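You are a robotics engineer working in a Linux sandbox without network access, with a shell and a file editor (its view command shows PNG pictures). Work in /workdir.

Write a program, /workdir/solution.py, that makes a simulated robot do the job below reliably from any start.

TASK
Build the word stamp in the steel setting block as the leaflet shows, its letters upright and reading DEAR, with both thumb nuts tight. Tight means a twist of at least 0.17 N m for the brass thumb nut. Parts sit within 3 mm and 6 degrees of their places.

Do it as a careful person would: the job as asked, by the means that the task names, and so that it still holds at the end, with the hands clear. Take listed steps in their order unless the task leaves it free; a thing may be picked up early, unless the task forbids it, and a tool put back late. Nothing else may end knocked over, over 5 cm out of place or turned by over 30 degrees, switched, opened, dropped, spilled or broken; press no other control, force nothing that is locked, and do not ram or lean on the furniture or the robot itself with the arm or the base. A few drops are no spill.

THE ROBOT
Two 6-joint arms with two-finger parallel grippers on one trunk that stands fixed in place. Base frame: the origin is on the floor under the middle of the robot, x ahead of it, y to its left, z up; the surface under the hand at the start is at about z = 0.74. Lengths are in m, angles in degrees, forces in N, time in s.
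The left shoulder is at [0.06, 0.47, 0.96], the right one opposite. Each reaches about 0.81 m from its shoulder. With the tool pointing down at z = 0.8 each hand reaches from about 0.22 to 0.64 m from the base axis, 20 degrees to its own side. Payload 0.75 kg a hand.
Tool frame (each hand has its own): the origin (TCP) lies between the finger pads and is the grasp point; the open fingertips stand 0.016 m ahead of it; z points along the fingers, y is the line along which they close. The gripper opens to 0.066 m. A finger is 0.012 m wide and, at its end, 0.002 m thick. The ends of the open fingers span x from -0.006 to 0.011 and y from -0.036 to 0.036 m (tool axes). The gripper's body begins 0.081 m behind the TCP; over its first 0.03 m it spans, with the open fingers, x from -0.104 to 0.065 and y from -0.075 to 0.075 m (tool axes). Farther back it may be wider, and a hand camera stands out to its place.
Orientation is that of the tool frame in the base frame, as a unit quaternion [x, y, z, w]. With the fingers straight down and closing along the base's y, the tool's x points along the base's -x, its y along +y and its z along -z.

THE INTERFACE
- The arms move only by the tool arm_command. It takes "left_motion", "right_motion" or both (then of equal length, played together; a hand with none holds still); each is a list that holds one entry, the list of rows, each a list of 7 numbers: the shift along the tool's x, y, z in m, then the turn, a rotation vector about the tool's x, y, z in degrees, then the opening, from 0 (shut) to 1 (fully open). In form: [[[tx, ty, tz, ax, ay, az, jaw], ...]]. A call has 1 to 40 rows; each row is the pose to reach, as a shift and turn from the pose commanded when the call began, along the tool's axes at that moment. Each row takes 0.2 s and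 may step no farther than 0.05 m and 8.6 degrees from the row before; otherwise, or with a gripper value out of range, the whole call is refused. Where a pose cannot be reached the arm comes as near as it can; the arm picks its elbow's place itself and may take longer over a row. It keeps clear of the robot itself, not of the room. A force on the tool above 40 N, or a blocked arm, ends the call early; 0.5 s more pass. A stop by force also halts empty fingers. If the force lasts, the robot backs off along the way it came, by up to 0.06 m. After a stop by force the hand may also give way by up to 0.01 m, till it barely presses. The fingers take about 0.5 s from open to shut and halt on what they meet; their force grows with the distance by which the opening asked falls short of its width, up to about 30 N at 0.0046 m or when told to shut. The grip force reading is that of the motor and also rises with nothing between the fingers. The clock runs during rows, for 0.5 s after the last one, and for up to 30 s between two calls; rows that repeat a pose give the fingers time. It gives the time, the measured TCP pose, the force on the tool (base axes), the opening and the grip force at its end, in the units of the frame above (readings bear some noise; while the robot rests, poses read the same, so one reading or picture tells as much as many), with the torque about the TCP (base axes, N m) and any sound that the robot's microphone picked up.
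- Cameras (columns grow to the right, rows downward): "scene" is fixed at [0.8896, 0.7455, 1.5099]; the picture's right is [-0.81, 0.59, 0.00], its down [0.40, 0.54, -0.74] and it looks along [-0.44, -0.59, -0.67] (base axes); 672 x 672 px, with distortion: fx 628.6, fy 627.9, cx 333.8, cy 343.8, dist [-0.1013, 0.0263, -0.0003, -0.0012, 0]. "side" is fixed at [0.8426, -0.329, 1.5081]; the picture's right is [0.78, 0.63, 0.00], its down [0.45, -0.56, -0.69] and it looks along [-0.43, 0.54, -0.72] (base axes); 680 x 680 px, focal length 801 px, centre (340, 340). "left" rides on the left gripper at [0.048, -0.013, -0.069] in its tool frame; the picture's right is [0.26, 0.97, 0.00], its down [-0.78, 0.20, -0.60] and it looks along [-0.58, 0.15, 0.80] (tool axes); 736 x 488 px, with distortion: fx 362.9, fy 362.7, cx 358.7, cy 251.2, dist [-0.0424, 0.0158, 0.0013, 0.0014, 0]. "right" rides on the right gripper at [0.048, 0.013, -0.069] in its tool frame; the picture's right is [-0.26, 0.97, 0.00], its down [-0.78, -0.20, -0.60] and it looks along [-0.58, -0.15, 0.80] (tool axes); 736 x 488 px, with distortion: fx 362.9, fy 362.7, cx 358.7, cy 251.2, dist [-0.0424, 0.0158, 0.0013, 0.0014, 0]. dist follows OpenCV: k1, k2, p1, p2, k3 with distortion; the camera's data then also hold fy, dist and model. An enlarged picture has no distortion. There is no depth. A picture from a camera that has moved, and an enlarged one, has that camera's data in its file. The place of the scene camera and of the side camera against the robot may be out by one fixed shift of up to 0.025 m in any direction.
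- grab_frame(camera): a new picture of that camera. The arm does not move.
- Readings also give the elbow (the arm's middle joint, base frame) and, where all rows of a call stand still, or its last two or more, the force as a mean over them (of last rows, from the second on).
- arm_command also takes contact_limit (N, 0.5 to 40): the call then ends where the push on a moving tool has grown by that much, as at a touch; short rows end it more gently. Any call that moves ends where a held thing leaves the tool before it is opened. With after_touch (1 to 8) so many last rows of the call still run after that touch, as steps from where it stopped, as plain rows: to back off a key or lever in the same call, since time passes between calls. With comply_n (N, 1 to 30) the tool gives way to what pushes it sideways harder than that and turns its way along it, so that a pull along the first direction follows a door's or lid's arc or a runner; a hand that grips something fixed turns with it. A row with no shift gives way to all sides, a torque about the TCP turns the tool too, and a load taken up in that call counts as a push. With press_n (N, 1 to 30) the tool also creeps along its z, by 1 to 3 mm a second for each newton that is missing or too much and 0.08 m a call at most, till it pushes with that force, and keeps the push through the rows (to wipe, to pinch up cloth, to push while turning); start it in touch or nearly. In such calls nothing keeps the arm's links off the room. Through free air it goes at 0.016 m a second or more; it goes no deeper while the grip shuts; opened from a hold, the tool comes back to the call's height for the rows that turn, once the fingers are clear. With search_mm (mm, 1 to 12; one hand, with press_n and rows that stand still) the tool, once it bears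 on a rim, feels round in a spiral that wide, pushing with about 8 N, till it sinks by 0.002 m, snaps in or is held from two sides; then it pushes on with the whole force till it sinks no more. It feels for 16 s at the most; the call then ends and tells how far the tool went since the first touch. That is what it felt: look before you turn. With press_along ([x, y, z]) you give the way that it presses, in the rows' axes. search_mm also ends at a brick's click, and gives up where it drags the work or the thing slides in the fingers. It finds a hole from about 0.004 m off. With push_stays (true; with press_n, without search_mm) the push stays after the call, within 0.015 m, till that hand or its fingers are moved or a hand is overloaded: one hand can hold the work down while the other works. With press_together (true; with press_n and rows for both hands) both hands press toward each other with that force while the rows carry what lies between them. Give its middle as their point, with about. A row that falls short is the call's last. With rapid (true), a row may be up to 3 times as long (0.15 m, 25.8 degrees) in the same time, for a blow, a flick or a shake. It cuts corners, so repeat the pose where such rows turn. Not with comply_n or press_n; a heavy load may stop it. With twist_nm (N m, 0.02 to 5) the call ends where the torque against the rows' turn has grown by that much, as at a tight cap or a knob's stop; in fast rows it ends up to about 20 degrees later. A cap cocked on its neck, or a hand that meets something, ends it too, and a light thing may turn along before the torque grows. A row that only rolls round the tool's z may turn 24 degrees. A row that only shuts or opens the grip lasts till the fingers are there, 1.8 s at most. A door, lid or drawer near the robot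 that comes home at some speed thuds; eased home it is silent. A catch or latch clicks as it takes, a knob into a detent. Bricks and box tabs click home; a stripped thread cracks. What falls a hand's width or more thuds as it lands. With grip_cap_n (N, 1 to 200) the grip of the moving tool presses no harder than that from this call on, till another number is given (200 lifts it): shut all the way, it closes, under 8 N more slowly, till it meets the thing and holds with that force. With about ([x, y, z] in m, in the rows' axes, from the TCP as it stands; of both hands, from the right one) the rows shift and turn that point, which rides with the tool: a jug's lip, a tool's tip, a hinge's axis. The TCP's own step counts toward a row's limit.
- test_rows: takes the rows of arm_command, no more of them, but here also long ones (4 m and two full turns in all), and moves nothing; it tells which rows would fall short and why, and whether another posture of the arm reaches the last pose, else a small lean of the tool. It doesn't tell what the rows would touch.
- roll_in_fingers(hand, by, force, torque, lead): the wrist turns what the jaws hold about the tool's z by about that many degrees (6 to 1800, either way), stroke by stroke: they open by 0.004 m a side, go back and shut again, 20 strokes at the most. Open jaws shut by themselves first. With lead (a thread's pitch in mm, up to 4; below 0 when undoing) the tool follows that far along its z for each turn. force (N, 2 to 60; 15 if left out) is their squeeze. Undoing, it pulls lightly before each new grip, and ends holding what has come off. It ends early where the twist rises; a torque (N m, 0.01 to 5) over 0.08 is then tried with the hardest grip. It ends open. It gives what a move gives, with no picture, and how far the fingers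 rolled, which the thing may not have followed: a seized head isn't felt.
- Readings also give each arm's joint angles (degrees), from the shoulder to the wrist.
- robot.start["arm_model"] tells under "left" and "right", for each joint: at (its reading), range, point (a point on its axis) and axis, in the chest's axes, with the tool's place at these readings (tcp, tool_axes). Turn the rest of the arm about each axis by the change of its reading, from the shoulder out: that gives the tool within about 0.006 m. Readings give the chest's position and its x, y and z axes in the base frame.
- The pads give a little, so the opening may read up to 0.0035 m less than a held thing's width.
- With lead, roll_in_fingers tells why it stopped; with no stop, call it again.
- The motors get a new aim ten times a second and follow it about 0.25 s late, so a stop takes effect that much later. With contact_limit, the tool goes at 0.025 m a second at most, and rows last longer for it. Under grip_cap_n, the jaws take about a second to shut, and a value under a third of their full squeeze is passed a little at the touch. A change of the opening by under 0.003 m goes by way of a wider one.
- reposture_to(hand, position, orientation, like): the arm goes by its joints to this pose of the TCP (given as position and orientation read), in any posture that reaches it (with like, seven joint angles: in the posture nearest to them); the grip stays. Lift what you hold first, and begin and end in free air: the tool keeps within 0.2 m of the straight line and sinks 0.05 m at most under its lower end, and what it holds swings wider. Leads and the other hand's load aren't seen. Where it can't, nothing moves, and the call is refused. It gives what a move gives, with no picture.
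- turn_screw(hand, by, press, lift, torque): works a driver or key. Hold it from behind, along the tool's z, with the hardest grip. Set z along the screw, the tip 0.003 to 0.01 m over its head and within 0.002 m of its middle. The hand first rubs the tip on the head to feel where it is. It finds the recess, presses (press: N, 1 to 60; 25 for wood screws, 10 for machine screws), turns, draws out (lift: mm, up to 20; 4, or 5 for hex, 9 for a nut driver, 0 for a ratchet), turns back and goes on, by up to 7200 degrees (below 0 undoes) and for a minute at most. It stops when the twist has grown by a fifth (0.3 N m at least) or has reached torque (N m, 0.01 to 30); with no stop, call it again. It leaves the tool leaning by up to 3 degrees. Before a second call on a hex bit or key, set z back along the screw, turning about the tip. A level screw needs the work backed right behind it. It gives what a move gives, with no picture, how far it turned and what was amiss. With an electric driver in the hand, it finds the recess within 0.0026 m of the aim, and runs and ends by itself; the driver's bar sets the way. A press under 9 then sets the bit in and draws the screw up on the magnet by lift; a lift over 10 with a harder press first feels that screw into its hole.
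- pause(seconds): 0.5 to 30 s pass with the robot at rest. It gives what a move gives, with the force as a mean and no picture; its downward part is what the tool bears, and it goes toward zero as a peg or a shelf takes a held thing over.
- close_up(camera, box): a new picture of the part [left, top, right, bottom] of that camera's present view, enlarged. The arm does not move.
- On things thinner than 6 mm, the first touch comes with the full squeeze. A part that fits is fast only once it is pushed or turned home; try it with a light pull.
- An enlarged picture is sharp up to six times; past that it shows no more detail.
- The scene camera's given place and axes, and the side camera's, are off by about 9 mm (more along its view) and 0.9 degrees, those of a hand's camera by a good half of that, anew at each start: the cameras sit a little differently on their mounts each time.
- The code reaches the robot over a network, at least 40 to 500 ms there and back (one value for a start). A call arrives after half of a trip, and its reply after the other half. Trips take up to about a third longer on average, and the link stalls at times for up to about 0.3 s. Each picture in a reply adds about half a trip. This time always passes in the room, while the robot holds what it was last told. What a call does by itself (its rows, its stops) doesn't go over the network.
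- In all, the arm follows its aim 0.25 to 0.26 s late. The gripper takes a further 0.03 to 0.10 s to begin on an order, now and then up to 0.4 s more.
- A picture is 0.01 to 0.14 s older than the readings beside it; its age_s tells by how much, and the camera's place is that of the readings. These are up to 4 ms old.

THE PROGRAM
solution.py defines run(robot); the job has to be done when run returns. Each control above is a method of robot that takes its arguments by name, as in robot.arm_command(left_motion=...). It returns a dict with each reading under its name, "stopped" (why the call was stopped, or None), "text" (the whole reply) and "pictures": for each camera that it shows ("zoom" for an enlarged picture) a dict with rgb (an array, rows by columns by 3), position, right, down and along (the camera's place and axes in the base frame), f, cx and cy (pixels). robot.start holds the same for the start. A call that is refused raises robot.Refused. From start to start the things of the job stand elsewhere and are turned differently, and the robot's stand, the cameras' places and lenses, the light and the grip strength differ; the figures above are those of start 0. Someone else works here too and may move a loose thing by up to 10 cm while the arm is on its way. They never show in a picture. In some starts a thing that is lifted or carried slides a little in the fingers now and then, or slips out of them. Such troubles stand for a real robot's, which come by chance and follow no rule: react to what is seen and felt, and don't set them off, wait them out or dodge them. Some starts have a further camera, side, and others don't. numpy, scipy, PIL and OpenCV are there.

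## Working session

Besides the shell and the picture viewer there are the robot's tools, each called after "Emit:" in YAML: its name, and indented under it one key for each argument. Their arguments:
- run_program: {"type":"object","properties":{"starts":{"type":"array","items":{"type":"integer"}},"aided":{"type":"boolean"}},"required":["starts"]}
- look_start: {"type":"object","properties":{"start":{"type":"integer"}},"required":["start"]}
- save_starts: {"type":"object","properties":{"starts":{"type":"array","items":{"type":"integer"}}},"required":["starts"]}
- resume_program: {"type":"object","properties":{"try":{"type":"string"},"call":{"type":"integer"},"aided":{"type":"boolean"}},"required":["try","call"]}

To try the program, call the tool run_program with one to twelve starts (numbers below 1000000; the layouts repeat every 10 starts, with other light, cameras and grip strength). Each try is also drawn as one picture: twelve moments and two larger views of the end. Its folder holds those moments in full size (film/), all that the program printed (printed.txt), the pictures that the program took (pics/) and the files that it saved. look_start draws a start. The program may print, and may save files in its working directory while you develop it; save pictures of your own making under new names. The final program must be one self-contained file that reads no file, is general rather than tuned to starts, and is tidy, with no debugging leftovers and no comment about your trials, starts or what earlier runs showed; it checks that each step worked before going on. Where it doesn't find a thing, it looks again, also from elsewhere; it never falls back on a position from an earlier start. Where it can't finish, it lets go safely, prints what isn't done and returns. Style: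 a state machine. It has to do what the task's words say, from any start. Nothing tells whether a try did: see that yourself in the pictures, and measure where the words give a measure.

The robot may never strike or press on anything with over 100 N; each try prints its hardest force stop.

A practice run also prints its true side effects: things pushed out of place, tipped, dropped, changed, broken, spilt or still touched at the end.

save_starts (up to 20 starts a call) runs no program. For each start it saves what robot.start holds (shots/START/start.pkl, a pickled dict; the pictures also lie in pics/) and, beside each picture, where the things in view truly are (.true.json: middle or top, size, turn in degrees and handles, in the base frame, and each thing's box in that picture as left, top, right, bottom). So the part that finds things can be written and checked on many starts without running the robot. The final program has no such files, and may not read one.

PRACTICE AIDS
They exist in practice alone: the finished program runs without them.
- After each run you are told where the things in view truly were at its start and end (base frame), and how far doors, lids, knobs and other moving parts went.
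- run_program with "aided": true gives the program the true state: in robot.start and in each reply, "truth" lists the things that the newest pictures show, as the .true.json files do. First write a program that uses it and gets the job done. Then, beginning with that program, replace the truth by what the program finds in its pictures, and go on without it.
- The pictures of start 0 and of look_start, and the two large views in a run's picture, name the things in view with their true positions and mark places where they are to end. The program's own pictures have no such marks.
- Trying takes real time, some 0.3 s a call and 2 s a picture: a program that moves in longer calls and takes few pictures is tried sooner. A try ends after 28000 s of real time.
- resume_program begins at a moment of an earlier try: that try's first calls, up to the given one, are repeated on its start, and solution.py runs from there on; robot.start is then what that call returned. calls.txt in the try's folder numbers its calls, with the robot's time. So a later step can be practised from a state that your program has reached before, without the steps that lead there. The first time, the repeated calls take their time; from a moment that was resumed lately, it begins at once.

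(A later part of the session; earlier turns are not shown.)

```bash
cd /workdir && cat src/c_kin.py src/d_parts.py src/e_belief.py
```

```text
# ---------------------------------------------------------------- kinematics

SIDES = {'left': 1, 'right': -1}
UPPER_ARM, FOREARM, HAND = (0.05967, 0.3), 0.3, 0.1997
STRETCH = np.hypot(*UPPER_ARM) + FOREARM
LIMITS = np.array([(-175, 175), (-104, 70), (2, 178), (-175, 175), (-105, 126), (-175, 175)], float)


def shoulder_of(sign):
    return np.array([0.06, 0.47 * sign, 0.96])


def links(sign, q):
    """The frames of shoulder, elbow, wrist and tool at joint angles q."""
    shoulder = pose(None, shoulder_of(sign)) @ turn('z', -sign * q[0]) @ turn('y', q[1])
    elbow = shoulder @ shift(UPPER_ARM[0], 0, UPPER_ARM[1]) @ turn('y', q[2] - 90)
    wrist = elbow @ shift(FOREARM) @ turn('x', -sign * q[3]) @ turn('y', q[4])
    return shoulder, elbow, wrist, wrist @ shift(HAND) @ turn('x', -sign * q[5]) @ turn('y', 90)


def tool_at(sign, q):
    return links(sign, q)[3]


def joints_for(sign, tool):
    """The joint angles for a tool pose with the elbow up; a wrist out of reach is drawn in."""
    to_wrist = tool[:3, 3] - HAND * tool[:3, 2] - shoulder_of(sign)
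    upper, bend = np.hypot(*UPPER_ARM), np.arctan2(*UPPER_ARM)
    far = min(np.linalg.norm(to_wrist), STRETCH)
    at_shoulder = np.arccos(np.clip((upper ** 2 + far ** 2 - FOREARM ** 2) / (2 * upper * far), -1, 1))
    at_elbow = np.arccos(np.clip((far ** 2 - upper ** 2 - FOREARM ** 2) / (2 * upper * FOREARM), -1, 1))
    q = np.degrees([-sign * np.arctan2(to_wrist[1], to_wrist[0]),
                    np.arctan2(np.hypot(*to_wrist[:2]), to_wrist[2]) - at_shoulder - bend, at_elbow + bend])
    m = inv(turn('z', -sign * q[0]) @ turn('y', q[1] + q[2] - 90)) @ tool @ turn('y', -90)
    return np.r_[q, np.degrees([-sign * np.arctan2(m[1, 0], -m[2, 0]), np.arccos(np.clip(m[0, 0], -1, 1)),
                                -sign * np.arctan2(m[0, 1], m[0, 2])])]


def jacobian(sign, q):
    """The tool's shift (m) and turn (rad), in base axes, for one radian of each joint."""
    shoulder, elbow, wrist, tool = links(sign, q)
    axes = np.array([-sign * UP, shoulder[:3, 1], elbow[:3, 1], -sign * elbow[:3, 0], wrist[:3, 1], -sign * wrist[:3, 0]])
    points = np.array([f[:3, 3] for f in (shoulder, shoulder, elbow, elbow, wrist, wrist)])
    return np.vstack([np.cross(axes, tool[:3, 3] - points).T, axes.T])


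def hanging(at, yaw):
    """The tool pointing down at this place; at yaw 0 its camera looks along the base's x."""
    return pose(None, at) @ turn('z', yaw) @ turn('y', 180)


# ---------------------------------------------------------------- the parts (mm)

WORD = 'DEAR'
PITCH, STUD_X = 21.5, 54.0
POCKET_FLOOR, FRAME_TOP, STUD_TIP = 10.0, 13.9, 50.0
LETTER_NECK, LETTER_TOP, PLATE_TOP, NUT_TOP = 17.0, 31.0, 9.7, 14.0
LETTER_SEAT = FRAME_TOP - LETTER_NECK
PLATE_SEAT = LETTER_SEAT + LETTER_TOP
NUT_SEAT = PLATE_SEAT + PLATE_TOP
NUT_WIDTH, THREAD_PITCH, THREAD_LENGTH = 25.0, 1.0, 6.0
FINGERTIP = 16.0
FOOT_BAR = [(-6.7, -10.1), (6.7, -10.1), (6.7, -8.55), (-6.7, -8.55)]
GLYPHS = {
    'D': [[(-5.3, 7.8), (-5.3, -5.2), (0.8, -5.2), (2.6, -4.8), (4.2, -3.9), (5.9, -1.7), (6.4, 0.6), (6.2, 3.4),
           (5.0, 5.7), (3.8, 6.8), (1.9, 7.5), (-0.6, 7.8)],
          [(-2.6, 5.8), (-0.1, 5.8), (2.3, 5.0), (3.4, 3.7), (3.8, 1.3), (3.4, -1.0), (1.5, -2.9), (-0.7, -3.2),
           (-2.6, -3.2)]],
    'E': [[(-4.9, 7.8), (-4.9, -5.2), (5.9, -5.2), (5.9, -3.2), (-2.2, -3.2), (-2.2, 0.4), (4.9, 0.4), (4.9, 2.4),
           (-2.2, 2.4), (-2.2, 5.8), (5.5, 5.8), (5.5, 7.8)]],
    'A': [[(-1.5, 7.7), (-6.3, -5.3), (-3.6, -5.3), (-2.4, -2.0), (2.6, -2.0), (3.8, -5.3), (6.5, -5.3), (1.7, 7.7)],
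          [(0.1, 5.7), (2.0, 0.0), (-1.8, 0.0)]],
    'R': [[(-5.7, 7.7), (-5.7, -5.3), (-3.0, -5.3), (-3.0, -0.4), (0.3, -0.4), (3.4, -5.3), (6.3, -5.3), (2.9, 0.1),
           (4.9, 1.3), (5.7, 2.7), (5.7, 4.6), (5.0, 6.2), (4.0, 7.0), (2.0, 7.7)],
          [(-3.0, 5.6), (1.9, 5.5), (2.9, 4.5), (2.9, 2.9), (1.7, 1.8), (-3.0, 1.8)]],
}


class Look:
    """How to find one sort of part.

    face: the height of its top face; spots: points on that face; paint(colours, which): whether the
    colours at those spots that show suit it; period: the turn after which it looks the same; grain
    (mm) and yaw_step: how finely to scan; faintest: the least answer of a scan that is followed up.
    """

    def __init__(self, shape, face, spots, paint, period, grain, yaw_step, faintest):
        self.yaws, self.surest = np.arange(0, period, yaw_step), 0.5
        self.shape, self.face, self.paint = shape, face, paint
        self.spots = np.array([(x, y, face) for x, y in spots]) * MM
        self.period, self.grain, self.yaw_step, self.faintest = period, grain, yaw_step, faintest
        self.corners = np.vstack([solid.points for solid in shape.solids])
        self.size = np.ptp(self.corners[:, :2], axis=0).max()


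def grey(colours, _):
    return np.median(np.ptp(colours, axis=1) / (colours.max(axis=1) + 25)) < 0.3


def red(colours, _):
    r, g, b = colours.T + 5
    return np.mean((r > 1.3 * g) & (g - b < 0.15 * (r - b))) > 0.6


def brass(colours, _):
    r, g, b = colours.T + 5
    return np.mean((g - b > 0.55 * (r - b)) & (g < 1.12 * r) & (b < 0.92 * g)) > 0.6


def wall(axis, length, top, bevel, *faces):
    """A wall along axis between two faces (place, inward), whose inward faces are bevelled at the top."""
    section = [(at - inward * back, z) for at, inward in faces for back, z in ((0, 0), (0, top - 1.3), (bevel, top))]
    return hull([(end, across, z) if axis == 'x' else (across, end, z)
                 for across, z in section for end in (-length / 2, length / 2)])


def block_look():
    lines = (rectangle(160, 62, 16) + rectangle(160, 62, 2.7) + uprights(160, 62, 2.7, 16) + rectangle(133.8, 41.4, 16)
             + rectangle(130.8, 38.8, POCKET_FLOOR) + rectangle(86, 22.8, POCKET_FLOOR))
    solids = [box(-80, 80, -31, 31, 0, POCKET_FLOOR)]
    for end in (-1, 1):
        solids += [wall('x', 160, 16, 1.3, (31 * end, 0), (19.4 * end, -end)),
                   wall('y', 62, 16, 1.5, (80 * end, 0), (65.4 * end, -end))]
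    spots = itertools.product(range(-70, 71, 14), (-26, 26))
    return Look(Shape(lines, solids=solids), 16, spots, grey, 180, 2.5, 3, 0.13)


def frame_look():
    lines = rectangle(130, 38, FRAME_TOP) + rectangle(130, 38, 0) + uprights(130, 38, 0, FRAME_TOP)
    for slot in range(4):
        lines += rectangle(16.9, 18.7, FRAME_TOP - 1.3, (slot - 1.5) * PITCH)
    studs = (-STUD_X, STUD_X)
    solids = [wall('y', 38, FRAME_TOP, 0.9, (x - 2.3, -1), (x + 2.3, 1)) for x in (-PITCH, 0, PITCH)]
    for end in (-1, 1):
        solids += [wall('x', 130, FRAME_TOP, 0.9, (19 * end, 0), (9.35 * end, -end)),
                   wall('y', 38, FRAME_TOP, 0.9, (65 * end, 0), (40.7 * end, -end)),
                   drum(STUD_X * end, (0, 3), (45, 3), (STUD_TIP, 1.2))]
    shape = Shape(lines, rods=[(x, 3, 16, 44) for x in studs], solids=solids)
    return Look(shape, FRAME_TOP, itertools.product(range(-60, 61, 12), (-15, 15)), grey, 180, 2.0, 3, 0.13)


def letter_look(letter):
    lines = (rectangle(19.6, 24, LETTER_TOP) + rectangle(20, 24, LETTER_NECK) + uprights(20, 24, LETTER_NECK, 30)
             + rectangle(16, 17.8, 2.3) + uprights(16, 17.8, 2.3, LETTER_NECK))
    strokes = GLYPHS[letter] + [FOOT_BAR]
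    for stroke in strokes:
        lines += outline(stroke, LETTER_TOP)
    spots = list(itertools.product(np.arange(-8, 8.1, 1), np.arange(-10.3, 10, 1)))
    inked = np.array([sum(cv2.pointPolygonTest(np.float32(s), p, False) > 0 for s in strokes) % 2 for p in spots])

    def printed(colours, which):
        light = colours.mean(axis=1)
        return light.std() > 8 and inked[which].std() > 0 and np.corrcoef(light, inked[which])[0, 1] < -0.72

    solids = [box(-10, 10, -12, 12, LETTER_NECK, LETTER_TOP), box(-8, 8, -8.9, 8.9, 0, LETTER_NECK)]
    return Look(Shape(lines, solids=solids), LETTER_TOP, spots, printed, 360, 1.0, 12, 0.15)


def handle_look():
    lines = rectangle(130, 28, PLATE_TOP) + rectangle(130, 28, 0) + uprights(130, 28, 0, PLATE_TOP)
    knob = drum(0, *[(43.8 + 13.2 * np.sin(a), 13.2 * np.cos(a)) for a in np.radians([-70, -35, 0, 35, 70])])
    shape = Shape(lines, rings=[(x, PLATE_TOP, 3.3) for x in (-STUD_X, STUD_X)], balls=[(43.8, 13.2)],
                  solids=[box(-65, 65, -14, 14, 0, PLATE_TOP), drum(0, (0, 10), (35, 8)), knob])
    return Look(shape, PLATE_TOP, itertools.product(range(-60, 61, 12), (-10, 10)), red, 180, 2.0, 3, 0.13)


def nut_look():
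    shape = Shape(rings=[(0, NUT_TOP, 11.95), (0, NUT_TOP, 3.35), (0, 4, 12.4)], rods=[(0, 12.5, 5, 13)],
                  solids=[drum(0, (4, 12.3), (NUT_TOP, 12.0))])
    spots = [(r * np.cos(a), r * np.sin(a)) for r in (6, 9.5) for a in np.radians(np.arange(0, 360, 30))]
    return Look(shape, NUT_TOP, spots, brass, 1, 1.0, 1, 0.2)


def leaflet_look():
    ends = (-200, 200)
    lines = rectangle(400, 194, 4) + [((x, -97, 4), (x, 54.6, 265)) for x in ends]
    board = hull([(x, y + back, z) for x in ends for y, z in ((-97, 4), (54.6, 265)) for back in (0, 2)])
    props = hull([(x, y, z) for x in (-135, 135) for y, z in ((-94, 4), (85, 4), (25, 205))])
    spots = itertools.product((-190, -175, -160, 160, 175, 190), range(-80, 90, 20))
    look = Look(Shape(lines, solids=[board, props, box(-200, 200, -97, 97, 0, 4)]), 4, spots, grey, 360, 4, 3, 0.05)
    look.yaws, look.surest = np.arange(-120, -59, 3), 0.75
    return look


def fingers_shape(opening):
    """The two fingers in the tool frame at this opening (m)."""
    lines, solids = [], []
    for sign in (-1, 1):
        def at(x, y, z):
            return x, sign * (opening / MM / 2 - 0.15 + y), z

        front, outer, back = at(9, 0, 16), at(9, 1.7, 16), at(-0.9, 0, 16)
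        lines += [(front, outer), (front, back), (outer, at(17.5, 18.1, -24)), (back, at(-14.5, 3.7, -24))]
        waist = [at(x, y, -34) for x in (19.6, -18) for y in (4.6, 22.3)]
        root = [at(x, y, z) for x in (29, -27) for y in (6, 27) for z in (-47, -62)]
        solids += [hull([front, outer, back, at(-0.9, 1.7, 16)] + waist), hull(waist + root)]
    return Shape(lines, solids=solids)


class Hold:
    """A way to grip a part: the fingertips reach deep mm past the point at, with this turn and lean.

    That point lies aside mm along the tool's x, where the pads are. Only a final hold will do for
    putting the part into its seat.
    """

    def __init__(self, at, deep, yaw, lean, width, cost=0.0, final=True, aside=1.2):
        self.tool = (shift(*np.multiply(at, MM)) @ turn('z', yaw) @ turn('y', 180 + lean)
                     @ shift(-aside * MM, 0, (deep - FINGERTIP) * MM))
        self.width, self.cost, self.final = width * MM, cost, final


class Part:
    """A thing of the job. mouth: how far (mm) over its seat it first meets what it goes into."""

    def __init__(self, name, look, holds=(), mouth=0.0):
        self.name, self.look, self.holds, self.mouth = name, look, holds, mouth * MM
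        self.bulk, self.berth = look.shape.solids, 0.0

    def __repr__(self):
        return self.name


def make_parts():
    """The block, the frame, the handle, the letters in their order, the two nuts and the leaflet."""
    leans = (0, -10, 10, -20, 20, -30, 30, -40, 40)
    block = Part('setting block', block_look())
    frame = Part('frame', frame_look(),
                 [Hold((x, 0, 10), 3.5, yaw, lean, 38, abs(x) / 25)
                  for x in (0, -20, 20) for yaw in (0, 180) for lean in leans], mouth=16 - POCKET_FLOOR)
    handle = Part('handle', handle_look(),
                  [Hold((x, 0, 6), 3.5, yaw, lean, 28) for x, yaw in ((-18, 0), (18, 180)) for lean in leans],
                  mouth=STUD_TIP - PLATE_SEAT)
    letter_holds = [Hold((0, 0, 24), 4.5, yaw, lean, 20 if yaw % 180 else 24, final=not yaw % 180)
                    for yaw in (0, 90, 180, 270) for lean in leans]
    letters = [Part('letter ' + letter, letter_look(letter), letter_holds, mouth=FRAME_TOP - LETTER_SEAT)
               for letter in WORD]
    nut, nut_holds = nut_look(), [Hold((0, 0, 9), 2.2, yaw, lean, NUT_WIDTH, final=not lean, aside=1.7)
                                  for yaw in range(0, 360, 30) for lean in (0, -12, 12, -22, 22, -32, 32)]
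    nuts = [Part(name + ' nut', nut, nut_holds, mouth=STUD_TIP - NUT_SEAT) for name in ('first', 'second')]
    leaflet = Part('leaflet', leaflet_look())
    leaflet.bulk = [hull([(x, y, z) for x in (-200, 200) for y, z in ((-99, 0), (97, 0), (97, 4), (55, 266))])]
    leaflet.berth = 4 * MM
    return [block, frame, handle] + letters + nuts + [leaflet]


# ---------------------------------------------------------------- what is known

TABLE_Z = 0.74
TABLE = 'table'
JOINT_DOUBT = np.array([0.7, 0.6, 0.6, 3.0, 3.0, 4.5])
STAND_DOUBT = spread((5, 5, 3), (0.35, 0.35, 0))
WANDER = spread(0.5, 0.12)
ON_TABLE, PERCHED = spread((40, 40, 0.1), (0.1, 0.1, 20)), spread((40, 40, 6), (8, 8, 20))


class Belief:
    """A Kalman filter over the arms' stands and joint offsets, the hand cameras' mounts and the parts' poses.

    Each arm also has a small pose error, its wander, that fades as the arm moves on. A part rests on
    the table, on another part or in a hand (named by its side), and its pose is kept relative to that.
    """

    def __init__(self, parts):
        keys = list(itertools.product(SIDES, ('stand', 'joints', 'mount', 'wander'))) + [TABLE] + list(parts)
        self.slot = {key: slice(6 * i, 6 * i + 6) for i, key in enumerate(keys)}
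        self.x = np.zeros(6 * len(keys))
        self.cov = np.zeros((len(self.x), len(self.x)))
        self.support, self.base, self.joints = {}, {}, {}
        self.reset(TABLE, spread((0, 0, 2), 0))
        for side in SIDES:
            self.reset((side, 'stand'), STAND_DOUBT)
            self.reset((side, 'joints'), np.diag(np.radians(JOINT_DOUBT) ** 2))
            self.reset((side, 'mount'), spread(5, 0.45))
            self.reset((side, 'wander'), WANDER)

    def copy(self):
        twin = copy.copy(self)
        for name in ('x', 'cov', 'support', 'base', 'joints'):
            setattr(twin, name, getattr(self, name).copy())
        return twin

    def reset(self, key, cov):
        slot = self.slot[key]
        self.x[slot] = self.cov[slot] = self.cov[:, slot] = 0
        self.cov[slot, slot] = cov

    def loosen(self, key, cov):
        self.cov[self.slot[key], self.slot[key]] += cov

    def seat(self, part, support, place, cov):
        """From now on the part rests on support, at place in its frame."""
        self.support[part], self.base[part] = support, place
        self.reset(part, cov)

    def forget(self, part):
        self.support.pop(part, None)

    def knows(self, part):
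        return part == TABLE or part in SIDES or (part in self.support and self.knows(self.support[part]))

    def stack(self, part):
        """The part and all that it rests on, from the table up."""
        return self.stack(self.support[part]) + [part] if part in self.support else []

    def nudge(self, part, place, cov):
        """The part has been moved to this pose in the base frame, give or take cov."""
        self.base[part] = inv(self.place(self.support[part])) @ place @ inv(pose_of(self.x[self.slot[part]]))
        self.loosen(part, cov)

    def arm_at(self, side, q):
        """Takes note of an arm's joint readings."""
        if side in self.joints:
            way = step_of(inv(tool_at(SIDES[side], self.joints[side])) @ tool_at(SIDES[side], q))
            kept = np.exp(-(np.linalg.norm(way[:3]) + 0.1 * np.linalg.norm(way[3:])) / 0.15)
            slot = self.slot[side, 'wander']
            self.x[slot] *= kept
            self.cov[slot] *= kept
            self.cov[:, slot] *= kept
            self.cov[slot, slot] += WANDER * (1 - kept ** 2)
        self.joints[side] = q

    def stand(self, side):
        shoulder = shift(*shoulder_of(SIDES[side]))
        return shoulder @ pose_of(self.x[self.slot[side, 'stand']]) @ inv(shoulder)

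    def tool(self, side, q):
        """Where the tool truly is at joint readings q."""
        tool = self.stand(side) @ tool_at(SIDES[side], q + np.degrees(self.x[self.slot[side, 'joints']]))
        wander = self.x[self.slot[side, 'wander']]
        return pose(rotation(wander[3:]) @ tool[:3, :3], tool[:3, 3] + wander[:3])

    def readings_for(self, side, tool):
        """The joint readings at which the tool truly has this pose."""
        wander = self.x[self.slot[side, 'wander']]
        plain = inv(self.stand(side)) @ pose(rotation(-wander[3:]) @ tool[:3, :3], tool[:3, 3] - wander[:3])
        return joints_for(SIDES[side], plain) - np.degrees(self.x[self.slot[side, 'joints']])

    def locate(self, key):
        """The pose in the base frame of a hand, a camera, the table or a part, and its rates by the state."""
        if key in SIDES:
            place = self.tool(key, self.joints[key])
            rates, carry = np.zeros((6, len(self.x))), adjoint(shift(*place[:3, 3]))
            true_q = self.joints[key] + np.degrees(self.x[self.slot[key, 'joints']])
            rates[:, self.slot[key, 'stand']] = adjoint(shift(*shoulder_of(SIDES[key])))
            rates[:, self.slot[key, 'joints']] = carry @ jacobian(SIDES[key], true_q)
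            rates[:, self.slot[key, 'wander']] = carry
            return place, rates
        if key == TABLE:
            under, rates = shift(z=TABLE_Z), np.zeros((6, len(self.x)))
        else:
            under, rates = self.locate(self.support[key])
            under = under @ self.base[key]
        step = self.x[self.slot[key]]
        rates[:, self.slot[key]] = adjoint(under @ shift(*step[:3]))
        return under @ pose_of(step), rates

    def place(self, key):
        return self.locate(key)[0]

    def between(self, a, b):
        """The pose of b in the frame of a, and the rates of its small moves in its own frame."""
        (first, first_rates), (second, second_rates) = self.locate(a), self.locate(b)
        return inv(first) @ second, adjoint(inv(second)) @ (second_rates - first_rates)

    def expect(self, a, b):
        place, rates = self.between(a, b)
        return place, rates @ self.cov @ rates.T

    def learn(self, camera, key, sight, size):
        """Takes in a sight of a thing of this size; tells how surprising it was (chi squared)."""
        eye = inv(sight.place)[:3, 3]
        floor = spread(0.1, np.degrees(0.2 * MM / size))
        floor[:3, :3] += np.outer(eye, eye) * (0.12 * MM / size) ** 2
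        soften = np.linalg.inv(np.eye(6) + sight.info @ floor)
        info, pull = soften @ sight.info, soften @ sight.pull
        prior = self.x.copy()
        for _ in range(4):
            place, rates = self.between(camera, key)
            off = step_of(inv(sight.place) @ place) + rates @ (prior - self.x)
            cov = rates @ self.cov @ rates.T
            share = np.linalg.inv(np.eye(6) + info @ cov)
            ask = share @ (pull - info @ off)
            self.x = prior + self.cov @ rates.T @ ask
        gain = self.cov @ rates.T
        self.cov = self.cov - gain @ share @ info @ gain.T
        self.cov = (self.cov + self.cov.T) / 2
        return ask @ (cov + np.linalg.inv(info + np.eye(6))) @ ask
```

```bash
cd /workdir && cat src/f_eyes.py
```

```text
# ---------------------------------------------------------------- looking

ZONE = (0.22, 0.6), (-0.3, 0.42)
CELL = 2 * MM


def around(at, radius):
    return (at[0] - radius, at[0] + radius), (at[1] - radius, at[1] + radius)


class Eyes:
    """Reads the hand cameras' pictures into the belief."""

    def __init__(self, parts, mounts):
        self.parts = parts
        self.belief = Belief(parts)
        for side, mount in mounts.items():
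            self.belief.support[side, 'mount'], self.belief.base[side, 'mount'] = side, mount
        self.picture = self.side = self.camera = self.fingers = None
        xs, ys = np.meshgrid(*(np.arange(low, high, CELL) for low, high in ZONE))
        self.cells = np.dstack([xs, ys, np.full(xs.shape, TABLE_Z)])
        self.bare = np.zeros(self.cells.shape[:2], bool)

    def show(self, side, picture, q, opening):
        """Makes this picture, taken at joint readings q, the one that is looked at."""
        self.picture, self.side, self.camera = picture, side, (side, 'mount')
        self.fingers = fingers_shape(opening)
        self.belief.arm_at(side, q)

    def screens(self, belief, but=()):
        """What may hide edges in the picture: the fingers and the known parts."""
        back = inv(belief.place(self.camera))
        bodies = [(self.fingers.solids, back @ belief.place(self.side), 0.8 * MM)]
        return bodies + [(part.look.shape.solids, back @ belief.place(part), 0.5 * MM)
                         for part in self.parts if part not in but and belief.knows(part)]

    def riders(self, part):
        """The part and all that rests on it."""
        return [part] + [other for other in self.parts if part in self.belief.stack(other)[:-1]]

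    def gauge_fingers(self):
        """Finds the empty fingers in the picture, which tells how the camera sits on the hand."""
        place, cov = self.belief.expect(self.camera, self.side)
        cov = cov + spread(0.3, 0.1)
        sight = Sight(self.picture, self.fingers, place, cov, hunt(self.picture, self.fingers, place, cov, []), [])
        if sight.score < 0.5:
            return False
        self.belief.learn(self.camera, self.side, sight, 0.05)
        return True

    def sight(self, belief, part, slack, pinned=False, least=0.3):
        """The part as seen near where the belief has it, give or take slack; None if it isn't there."""
        place, cov = belief.expect(self.camera, part)
        cov = cov + slack + spread(0.2, 0.2)
        cloud = cov
        if pinned:
            ray = unit(inv(place)[:3, 3])
            pin = np.diag([0, 0, 0, 0, 0, np.radians(part.look.yaw_step) ** -2])
            pin[:3, :3] = (np.eye(3) - np.outer(ray, ray)) / (1.2 * part.look.grain * MM) ** 2
            cloud = np.linalg.inv(np.linalg.inv(cov) + pin)
        shape, others = part.look.shape, self.screens(belief, [part])
        sight = Sight(self.picture, shape, place, cov, hunt(self.picture, shape, place, cloud, others), others)
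        if sight.score < part.look.surest or sight.share < least:
            return None
        plain = not pinned and (sight.score > 0.8 or belief.support[part] != TABLE)
        return sight if plain or self.painted(part.look, sight.place, others) else None

    def painted(self, look, place, others):
        spots = apply(place, look.spots)
        pixels = self.picture.pixels(spots)
        which = self.picture.inside(pixels) & unhidden(spots, others + [(look.shape.solids, place, -0.3 * MM)])
        return which.mean() > 0.15 and look.paint(self.picture.sample(pixels[which][None])[0], which)

    def agrees(self, part, sight):
        """Takes in a sight if it suits the belief; tells whether it did."""
        trial = self.belief.copy()
        suits = trial.learn(self.camera, part, sight, part.look.size) < 20
        if suits:
            self.belief = trial
        return suits

    def confirm(self, part, least=0.3):
        """Whether the part shows where it is believed to be, which sharpens the belief."""
        sight = self.sight(self.belief, part, spread(0, 0), least=least)
        return bool(sight) and self.agrees(part, sight)

    def track(self, part, slack, least=0.3):
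        """Updates a part that may have moved by about slack; tells whether it was seen."""
        sight = self.sight(self.belief, part, slack, least=least)
        if sight and not self.agrees(part, sight):
            self.belief.loosen(part, slack)
            self.belief.learn(self.camera, part, sight, part.look.size)
        return bool(sight)

    def in_view(self, part):
        """Whether most of the part would show in the picture, were it where it is believed to be."""
        edges = Edges(self.picture, part.look.shape, self.belief.between(self.camera, part)[0],
                      self.screens(self.belief, [part]), 1)
        return edges.count > 0.8 * edges.possible

    def doubt(self, part, side, tool):
        """How roughly (m) one picture from this tool pose would place a part that stands level."""
        back = inv(tool @ self.belief.between(side, (side, 'mount'))[0])
        bodies = [(self.fingers.solids, back @ tool, 2 * MM)]
        for other in self.parts:
            if other is not part and self.belief.knows(other):
                held = self.belief.support[other] == side
                place = tool @ self.belief.between(side, other)[0] if held else self.belief.place(other)
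                bodies.append((other.look.shape.solids, back @ place, 2 * MM))
        place = back @ self.belief.place(part)
        edges = Edges(self.picture, part.look.shape, place, bodies, 1)
        if edges.count < 8:
            return np.inf
        rates = edges.rates(place)[0][:, [0, 1, 5]] / (1, 1, 0.06)
        return np.sqrt(np.trace(np.linalg.inv(rates.T @ rates + np.eye(3))))

    def find(self, part, bounds, tries=3, height=0.0, prior=ON_TABLE):
        """Seeks a part at this height over the table, within bounds (x and y ranges); tells whether it was seen."""
        camera, table = self.belief.place(self.camera), self.belief.place(TABLE)
        others, best = self.screens(self.belief, self.riders(part)), None
        for guess in scan(self.picture, part.look, inv(camera) @ table @ shift(z=height), bounds, others, tries):
            trial = self.belief.copy()
            trial.seat(part, TABLE, inv(table) @ camera @ guess, prior)
            if self.taken(trial, part):
                continue
            sight = self.sight(trial, part, spread(0, 0), pinned=True)
            if sight and sight.score > 0.62 and (best is None or sight.score * sight.share ** 0.5 > best[0]):
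                best = sight.score * sight.share ** 0.5, trial, sight
        if best is None:
            return False
        _, trial, sight = best
        if self.belief.support.get(part) == TABLE:
            sight = self.same_way(part, sight, trial)
            if self.agrees(part, sight):
                return True
        trial.learn(self.camera, part, sight, part.look.size)
        self.belief = trial
        return True

    def find_at(self, part, support, place, prior):
        """Seeks a part near this place on a support; tells whether it was seen."""
        trial = self.belief.copy()
        trial.seat(part, support, place, prior)
        sight = self.sight(trial, part, spread(0, 0), least=0.5)
        if sight and sight.score > 0.7 and self.painted(part.look, sight.place, self.screens(trial, [part])):
            trial.learn(self.camera, part, sight, part.look.size)
            self.belief = trial
        return self.belief is trial

    def taken(self, trial, part):
        """Whether another part is known to stand where the trial has this one."""
        core = apply(trial.place(part), (0, 0, 7 * MM))
        return any(solid.distance(apply(inv(trial.place(other)), core)) < 4 * MM
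                   for other in self.parts if other not in self.riders(part) and trial.knows(other)
                   for solid in other.bulk)

    def same_way(self, part, sight, trial):
        """Of the turns at which a part looks the same, takes the one nearest to its believed turn."""
        turned = yaw_of(inv(sight.place) @ self.belief.between(self.camera, part)[0])
        flip = turn('z', turned - wrap(turned, part.look.period))
        trial.base[part] = trial.base[part] @ flip
        carry = adjoint(flip)
        sight.place, sight.info, sight.pull = sight.place @ flip, carry.T @ sight.info @ carry, carry.T @ sight.pull
        return sight

    def map_table(self):
        """Notes which of the table's cells in view are bare: of even colour, or taken only by the job's parts."""
        points = apply(inv(self.belief.place(self.camera)), self.cells)
        pixels, ranges = self.picture.pixels(points), np.linalg.norm(points, axis=2)
        seen = self.picture.inside(pixels, 6) & (points[..., 2] > 0.5 * ranges)
        fingers, *parts = [(solids, place, 5 * MM) for solids, place, _ in self.screens(self.belief, self.parts[-1:])]
        seen[seen] = unhidden(points[seen], [fingers])
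        if seen.any():
            blur = 0.6 * CELL * self.picture.f[0] / np.median(ranges[seen])
            flat = self.picture.sample(pixels, cv2.GaussianBlur(self.picture.rgb, (0, 0), blur))
            light, dark = cv2.dilate(flat, None), cv2.erode(flat, None)
            even = (light - dark).max(axis=2) < 0.18 * (25 + light.max(axis=2))
            self.bare[seen] = even[seen] | ~unhidden(points[seen], parts)

    def at_cells(self, grid, points):
        """The values of a grid over the table's cells under these points."""
        columns, rows = np.rint((points[:, :2] - self.cells[0, 0, :2]) / CELL).astype(int).T
        return grid[rows.clip(0, len(grid) - 1), columns.clip(0, grid.shape[1] - 1)]
```

```bash
cd /workdir && cat src/g_arm.py src/h_plan.py
```

```text
# ---------------------------------------------------------------- moving

SAG = np.array([0.0, -1.13, -0.38, 0.0, 0.0, 0.0])
PLAY = np.array([0.12, 0.72, 0.33, 0.09, 0.1, 0.22])
FULL_OPENING = 0.066
ROLL_STIFFNESS = 0.107


class Trouble(Exception):
    """A step didn't work as it should."""


def line(sign, start, end, step=0.02):
    """Joint angles along the straight way from start to end, with the wrist kept within its range."""
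    a, b = tool_at(sign, start)[:3, 3], tool_at(sign, end)[:3, 3]
    count = int(max(np.linalg.norm(b - a) / step, np.abs(end - start).max() / (step * 400))) + 1
    shares = np.arange(1, count) / count
    return [joints_for(sign, pose(tool_at(sign, start + s * (end - start))[:3, :3], a + s * (b - a)))
            for s in shares] + [end]


class Arm:
    """One arm, led joint by joint so that its sag and the play of its friction are made up for."""

    def __init__(self, robot, side):
        self.robot, self.side, self.sign = robot, side, SIDES[side]
        self.way, self.jaw = np.zeros(6), FULL_OPENING
        self.read(robot.start)
        self.lost_aim()
        self.mount = inv(self.tool) @ Picture(robot.start['pictures'][side]).given

    def read(self, reply):
        side = self.side
        self.reply = reply
        self.tool = pose(Rotation.from_quat(reply[side + '_orientation']).as_matrix(), reply[side + '_position'])
        self.q = joints_for(self.sign, self.tool)
        self.opening = reply[side + '_gripper_width']
        self.push = reply.get(side + '_mean force', reply[side + '_ft_force'])[2]
        self.torque = -np.dot(reply[side + '_wrist_torque'], self.tool[:3, 2])

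    def call(self, control, **arguments):
        try:
            self.read(getattr(self.robot, control)(**arguments))
        except self.robot.Refused as refusal:
            raise Trouble(f'{control} was refused: {refusal}')
        return self.reply

    def rows(self, steps, **options):
        """Plays rows given as poses from the present aim; tells why they were stopped, if they were."""
        jaw = float(np.clip(self.jaw / FULL_OPENING, 0, 1))
        rows = [[*step[:3].tolist(), *np.degrees(step[3:]).tolist(), jaw] for step in steps]
        return self.call('arm_command', **{self.side + '_motion': [rows]}, **options)['stopped']

    def anchor(self, q):
        """Goes to joint angles q through free air, after which the aim is known exactly."""
        tool = tool_at(self.sign, q + SAG)
        self.call('reposture_to', hand=self.side, position=tool[:3, 3].tolist(),
                  orientation=Rotation.from_matrix(tool[:3, :3]).as_quat().tolist(),
                  like=np.insert(q, 2, 0.0).tolist())
        self.aim, self.sag, self.anchored = q + SAG, SAG.copy(), True
        self.way = np.sign(self.aim - self.sag - self.q)

    def lost_aim(self):
        """After the robot has moved its aim by itself, it lies about where the arm rests."""
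        self.aim, self.sag, self.anchored = self.q + SAG + self.way * PLAY, SAG.copy(), False

    def visit(self, aims):
        """Plays one row for each of these nearby aims; tells why it was stopped, if it was."""
        back = inv(tool_at(self.sign, self.aim))
        before, stopped = self.q, self.rows([step_of(back @ tool_at(self.sign, aim)) for aim in aims])
        self.aim = aims[-1]
        self.way = np.where(np.abs(self.q - before) > 0.15, np.sign(self.q - before), self.way)
        if stopped:
            self.lost_aim()
        return stopped

    def trim(self, change):
        """Turns the wrist's three joints a little. They stick in small moves, so they are shaken loose first."""
        wanted, aim = self.q[3:] + change, self.aim.copy()
        moved = np.abs(change) > (0.07, 0.07, 0.25)
        aim[3:] = np.where(moved, wanted, self.q[3:]) + self.sag[3:]
        shaken = aim - np.r_[0, 0, 0, 1.0 * moved]
        stopped = self.visit([shaken, shaken, aim, aim])
        self.sag[3:] += 0.5 * moved * np.clip(wanted - self.q[3:], -0.5, 0.5)
        return stopped

    def sink(self, drop, straight):
        """Lowers the aim by the shoulder alone, or straight down with the wrist's help."""
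        rates, change = jacobian(self.sign, self.q), np.zeros(6)
        joints, axes = ([1, 3, 4], [0, 1, 2]) if straight else ([1], [2])
        change[joints] = np.degrees(np.linalg.solve(rates[axes][:, joints], -drop * UP[axes]))
        return self.visit([self.aim + change * share for share in (0.5, 1, 1, 1)])

    def seek(self, down):
        """Presses along down (tool axes) and feels round for the hole that the held part is to sink into."""
        self.rows([np.zeros(6)] * 5, press_n=6, search_mm=3, press_along=down.tolist())
        self.lost_aim()

    def roll(self, path):
        """Plays a path that mainly turns the last joint, which shakes the others free of their friction."""
        aims = [q + np.r_[self.sag[:5], 0] for q in path]
        return self.visit(aims + aims[-1:] * 2)

    def note_sag(self):
        """After a free roll the joints rest at their aim less their sag."""
        self.sag[:5] += 0.5 * np.clip(self.aim - self.q - self.sag, -0.5, 0.5)[:5]

    def twist(self):
        """How hard (N m) the hand turns clockwise, from how far its last joint lags."""
        return self.sign * (self.q[5] - self.aim[5]) * ROLL_STIFFNESS

    def follow(self, path, free=True):
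        """Leads the arm along a path of joint readings; tells why it was stopped, if it was."""
        aims, turning_point = [self.aim], self.q.copy()
        led = np.zeros(6, bool)
        for q in path:
            moved = np.abs(q - turning_point) > 0.03
            self.way = np.where(moved, np.sign(q - turning_point), self.way)
            turning_point = np.where(moved, q, turning_point)
            led |= moved
            aims += line(self.sign, aims[-1], np.where(led, q + self.sag + self.way * PLAY, self.aim), 0.04)
        aims = [self.aim] + self.paced(aims) + [aims[-1]] * 2
        while len(aims) > 1:
            back = inv(tool_at(self.sign, aims[0]))
            steps = [step_of(back @ tool_at(self.sign, aim)) for aim in aims[1:41]]
            count = next((i for i, step in enumerate(steps) if np.linalg.norm(step[3:]) > 2.8), len(steps))
            stopped = self.rows(steps[:count])
            aims = aims[count:]
            self.aim = aims[0]
            if stopped:
                self.lost_aim()
                return stopped
        self.sag += 0.7 * free * led * np.clip(self.aim - self.q - self.sag - self.way * PLAY, -1, 1)
        return None

    def paced(self, aims):
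        """The aims as rows of an even pace that starts and ends gently."""
        tools = [tool_at(self.sign, aim) for aim in aims]
        steps = [step_of(inv(a) @ b) for a, b in zip(tools, tools[1:])]
        costs = [max(np.linalg.norm(s[:3]) / 0.035, np.degrees(np.linalg.norm(s[3:])) / 7.5) + 1e-6 for s in steps]
        marks = np.r_[0, np.cumsum(costs)]
        times = np.linspace(0, 1, int(1.3 * marks[-1] + 1.5 * np.sqrt(marks[-1])) + 2)[1:]
        along = marks[-1] * (0.5 * times + 0.5 * times ** 2 * (3 - 2 * times))
        return list(np.array([np.interp(along, marks, joint) for joint in np.array(aims).T]).T)

    def grip(self, opening, force=200):
        self.jaw = min(opening, FULL_OPENING)
        self.rows([np.zeros(6)] * 3, grip_cap_n=force)

    def picture(self):
        picture = Picture(self.robot.grab_frame(camera=self.side)['pictures'][self.side])
        self.tool = picture.given @ inv(self.mount)
        self.q = joints_for(self.sign, self.tool)
        return picture


# ---------------------------------------------------------------- planning

REACH, STUD_REACH, EASY_REACH = 0.6, 0.592, 0.585
CLUTTER_Z = TABLE_Z + 0.04
FAR_X, FAR_Z = 0.585, 0.935
PICK_GAP, LEAVE_GAP, STROKE_GAP = 6 * MM, 3 * MM, 4 * MM
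RELAY_COST = 1.5
LONGEST_DRAW = 0.039


def skin(solid, spacing):
    """Points all over the surface of a convex body."""
    points = []
    for a, b, c in solid.points[ConvexHull(solid.points).simplices]:
        count = int(np.linalg.norm([b - a, c - b, a - c], axis=1).max() / spacing) + 1
        points += [a + ((b - a) * i + (c - a) * j) / count for i in range(count + 1) for j in range(count + 1 - i)]
    points = np.array(points)
    return np.vstack([solid.points, points[np.unique(np.round(points / spacing), axis=0, return_index=True)[1]]])


FINGERS = np.vstack([skin(solid, spacing * MM) for solid, spacing in zip(fingers_shape(MM).solids, (5, 9, 5, 9))])
BULK = np.vstack([skin(solid, 16 * MM) for solid in (
    box(-34, 28, -75, 75, -111, -81), box(-27, 29, -55, 55, -81, -62), box(-115, -34, -28, 28, -150, -90),
    box(28, 72, -40, 40, -111, -58), drum(0, (-240, 40), (-111, 40)))])


class Move:
    """One piece of handling: a part, the hand and its hold, and the place on a support where it is to go."""

    def __init__(self, part, side, hold, support, place):
        self.part, self.side, self.hold, self.support, self.place = part, side, hold, support, place


class Room:
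    """Tells where a hand may be, among the known things other than the ones left out."""

    def __init__(self, belief, parts, but=()):
        self.belief, self.bodies = belief, []
        for part in parts:
            if part not in but and belief.knows(part):
                back = inv(belief.place(part))
                self.bodies += [(solid, back, part.berth) for solid in part.bulk]

    def gap(self, points):
        """How far the points keep from the things; more than 0.03 m counts as far."""
        least, middle = 1.0, points.mean(axis=0)
        radius = np.linalg.norm(points - middle, axis=1).max() + 0.03
        for solid, back, berth in self.bodies:
            if solid.distance(apply(back, middle)) < radius:
                local = apply(back, points)
                near = np.all((local > solid.low - 0.03) & (local < solid.high + 0.03), axis=1)
                if near.any():
                    least = min(least, solid.distance(local[near]).min() - berth)
        return least

    def stretch(self, side, tool):
        """How far the wrist is from the shoulder at this tool pose."""
        return np.linalg.norm(apply(tool, (0, 0, -HAND)) - apply(self.belief.stand(side), shoulder_of(SIDES[side])))

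    def arm_cost(self, side, tool):
        """How awkward this tool pose is for the arm and the body of the hand; inf where it can't be."""
        far, bulk = self.stretch(side, tool), apply(tool, BULK)
        if far > REACH or bulk[:, 2].min() < CLUTTER_Z - 0.012:
            return np.inf
        q = self.belief.readings_for(side, tool)
        if np.any(q < LIMITS[:, 0] + 6) or np.any(q > LIMITS[:, 1] - 6) or q[4] < 15:
            return np.inf
        _, elbow, wrist, _ = links(SIDES[side], q)
        gap = min(self.gap(bulk), self.gap(np.linspace(elbow[:3, 3], wrist[:3, 3], 12) - 0.04 * UP))
        if gap < 4 * MM:
            return np.inf
        beyond = max(0.0, bulk[bulk[:, 2] < FAR_Z, 0].max(initial=0) - FAR_X)
        return (100 * max(0.0, far - EASY_REACH) + 80 * max(0.0, 0.016 - gap) + (150 * beyond) ** 2
                + angle_between(tool[:3, 2], -UP) ** 2 / 800)

    def finger_gap(self, tool, opening):
        points = FINGERS.copy()
        points[:, 1] += np.sign(points[:, 1]) * opening / 2
        return self.gap(apply(tool, points))

    def cost(self, side, at, hold, gap):
        """How awkward it is to have a hold on a part at this pose, with the fingers gap away from it."""
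        tool = at @ hold.tool
        cost = self.arm_cost(side, tool)
        if cost == np.inf:
            return cost
        free = self.finger_gap(shift(z=2.5 * MM) @ tool, min(hold.width + 2 * gap, FULL_OPENING))
        return np.inf if free < 0 else cost + 200 * max(0.0, 3 * MM - free)

    def passes(self, side, path, opening, load):
        """Whether the hand and its load (points in the tool frame) get along a path of joint readings."""
        for q in path:
            tool = self.belief.tool(side, q)
            bulk = apply(tool, BULK)
            if self.gap(bulk) < 4 * MM or self.finger_gap(tool, opening) < 8 * MM:
                return False
            if np.any((bulk[:, 0] > FAR_X + 0.015) & (bulk[:, 2] < FAR_Z)):
                return False
            if len(load) and self.gap(apply(tool, load)) < 8 * MM:
                return False
        return True

    def sector(self, side, nut, hold):
        """The last joint's angles at which a clockwise stroke through this hold on a nut may begin and end."""
        middle, ends = self.belief.readings_for(side, nut @ hold.tool)[5], []
        for way in (SIDES[side], -SIDES[side]):
            angles = np.arange(middle, 163 * way, 10 * way)
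            tools = rolled(self.belief, side, nut, hold, angles[1:])
            ends.append(middle + 10 * way * len(list(itertools.takewhile(lambda tool: self.arm_cost(side, tool) < 4, tools))))
        return ends


def rolled(belief, side, nut, hold, angles):
    """The tool poses of a hold on a nut that is turned till the last joint reads these angles."""
    middle = belief.readings_for(side, nut @ hold.tool)[5]
    return [nut @ turn('z', SIDES[side] * (angle - middle)) @ hold.tool for angle in angles]


def cheapest(options):
    """Of options (cost, ...) the possible ones, the cheapest first."""
    return sorted((option for option in options if option[0] < np.inf), key=lambda option: option[0])


def cheapest_at(room, options, at, gap):
    """The cheapest of options (cost, side, hold) once the part stands at this pose."""
    best = np.inf, None, None
    for cost, side, hold in options[:40]:
        if cost < best[0]:
            best = min(best, (cost + room.cost(side, at, hold, gap), side, hold), key=lambda option: option[0])
    return best


def holds_on(room, part):
    """The ways (cost, side, hold) to take a part where it stands, the cheapest first."""
    place = room.belief.place(part)
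    return cheapest((hold.cost + room.cost(side, place, hold, PICK_GAP), side, hold)
                    for side, hold in itertools.product(SIDES, part.holds))


def plan_move(room, part, picks, support, seats, spots):
    """The next move that brings a part to one of its seats on support, or to a spot from where it can go on."""
    under = room.belief.place(support)
    ends = {(side, hold): min(((room.cost(side, under @ seat, hold, LEAVE_GAP), seat) for seat in seats),
                              key=lambda option: option[0])
            for side, hold in itertools.product(SIDES, part.holds) if hold.final}
    best, move = np.inf, None
    for cost, side, hold in picks:
        if hold.final and cost + ends[side, hold][0] < best:
            best, move = cost + ends[side, hold][0], Move(part, side, hold, support, ends[side, hold][1])
    lasts = cheapest((hold.cost + cost, side, hold) for (side, hold), (cost, _) in ends.items())
    if not picks or not lasts:
        return None
    for spot in spots:
        if RELAY_COST + picks[0][0] + lasts[0][0] > best - 0.05:
            break
        cost, side, hold = cheapest_at(room, picks, spot, LEAVE_GAP)
        if RELAY_COST + cost + lasts[0][0] < best:
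            cost += RELAY_COST + cheapest_at(room, lasts, spot, PICK_GAP)[0]
            if cost < best:
                best, move = cost, Move(part, side, hold, TABLE, inv(room.belief.place(TABLE)) @ spot)
    return move


def plan_screwing(room, nut, frame, seat):
    """The hand and hold that give the longest strokes on a nut that is on its stud."""
    place, options = room.belief.place(frame) @ seat, []
    for side, hold in itertools.product(SIDES, nut.holds):
        cost = room.cost(side, place, hold, PICK_GAP) if hold.final else np.inf
        if cost < 4:
            options.append((cost + 300 / (np.ptp(room.sector(side, place, hold)) + 10), side, hold))
    return next((Move(nut, side, hold, frame, seat) for _, side, hold in cheapest(options)), None)


def overreach(room, block):
    """With the block at this pose, by how much the farther stud lies beyond the reach of both hands."""
    top = (POCKET_FLOOR + NUT_SEAT + FINGERTIP + NUT_TOP / 2) * MM
    tools = [hanging(apply(block, (end * STUD_X * MM, 0, top)), 0) for end in (-1, 1)]
    return max(min(room.stretch(side, tool) for side in SIDES) for tool in tools) - STUD_REACH


def plan_draw(eyes, room, block):
    """The shortest shift over the bare table that brings the block's studs within reach, or None."""
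    place, options = room.belief.place(block), []
    rim = apply(place, [np.add(a, share * np.subtract(b, a)) * MM
                        for a, b in rectangle(160, 62, 8) for share in np.linspace(0, 1, 20)])
    for yaw in np.radians(np.arange(90, 271, 7.5)):
        heading = np.array([np.cos(yaw), np.sin(yaw), 0])
        for length in np.arange(0.008, 0.12, 0.002):
            left = overreach(room, shift(*length * heading) @ place)
            if left < 0 or (length > LONGEST_DRAW and left < 3 * MM):
                swept = np.vstack([rim + heading * way for way in np.linspace(4 * MM, length + 4 * MM, 8)])
                if room.gap(swept) > 3 * MM:
                    options.append((length + 0.1 * np.mean(~eyes.at_cells(eyes.bare, swept)), length * heading))
                break
    return next((way for _, way in cheapest(options)), None)


def free_spots(eyes, room, part):
    """Poses on the bare table, in reach of both hands where possible, at which the part has room."""
    space = cv2.distanceTransform(np.pad(eyes.bare, 1).astype(np.uint8), cv2.DIST_L2, 5)[1:-1, 1:-1] * CELL
    length, width = np.ptp(part.look.corners[:, :2], axis=0)
    spine = np.linspace(-1, 1, 7)[:, None] * (max(length - width, 0) / 2, 0, 0)
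    xs, ys = np.meshgrid(np.arange(0.28, 0.5, 0.02), np.arange(-0.12, 0.3, 0.02))
    places = sorted(zip(xs.ravel(), ys.ravel()), key=lambda at: np.hypot(at[0] - 0.33, at[1]))
    table, taken = room.belief.place(TABLE)[2, 3], []
    for x, y in places:
        if len(taken) >= 12 or any(np.hypot(x - a, y - b) < 0.03 for a, b in taken):
            continue
        for yaw in np.arange(0, max(part.look.period, 90), 30):
            spot = shift(x, y, table) @ turn('z', yaw)
            if (eyes.at_cells(space, apply(spot, spine)).min() > width / 2 + 0.012
                    and room.gap(apply(spot, np.vstack([part.look.corners, spine]))) > 0.015):
                taken += [(x, y)] * ((x, y) not in taken)
                yield spot
```

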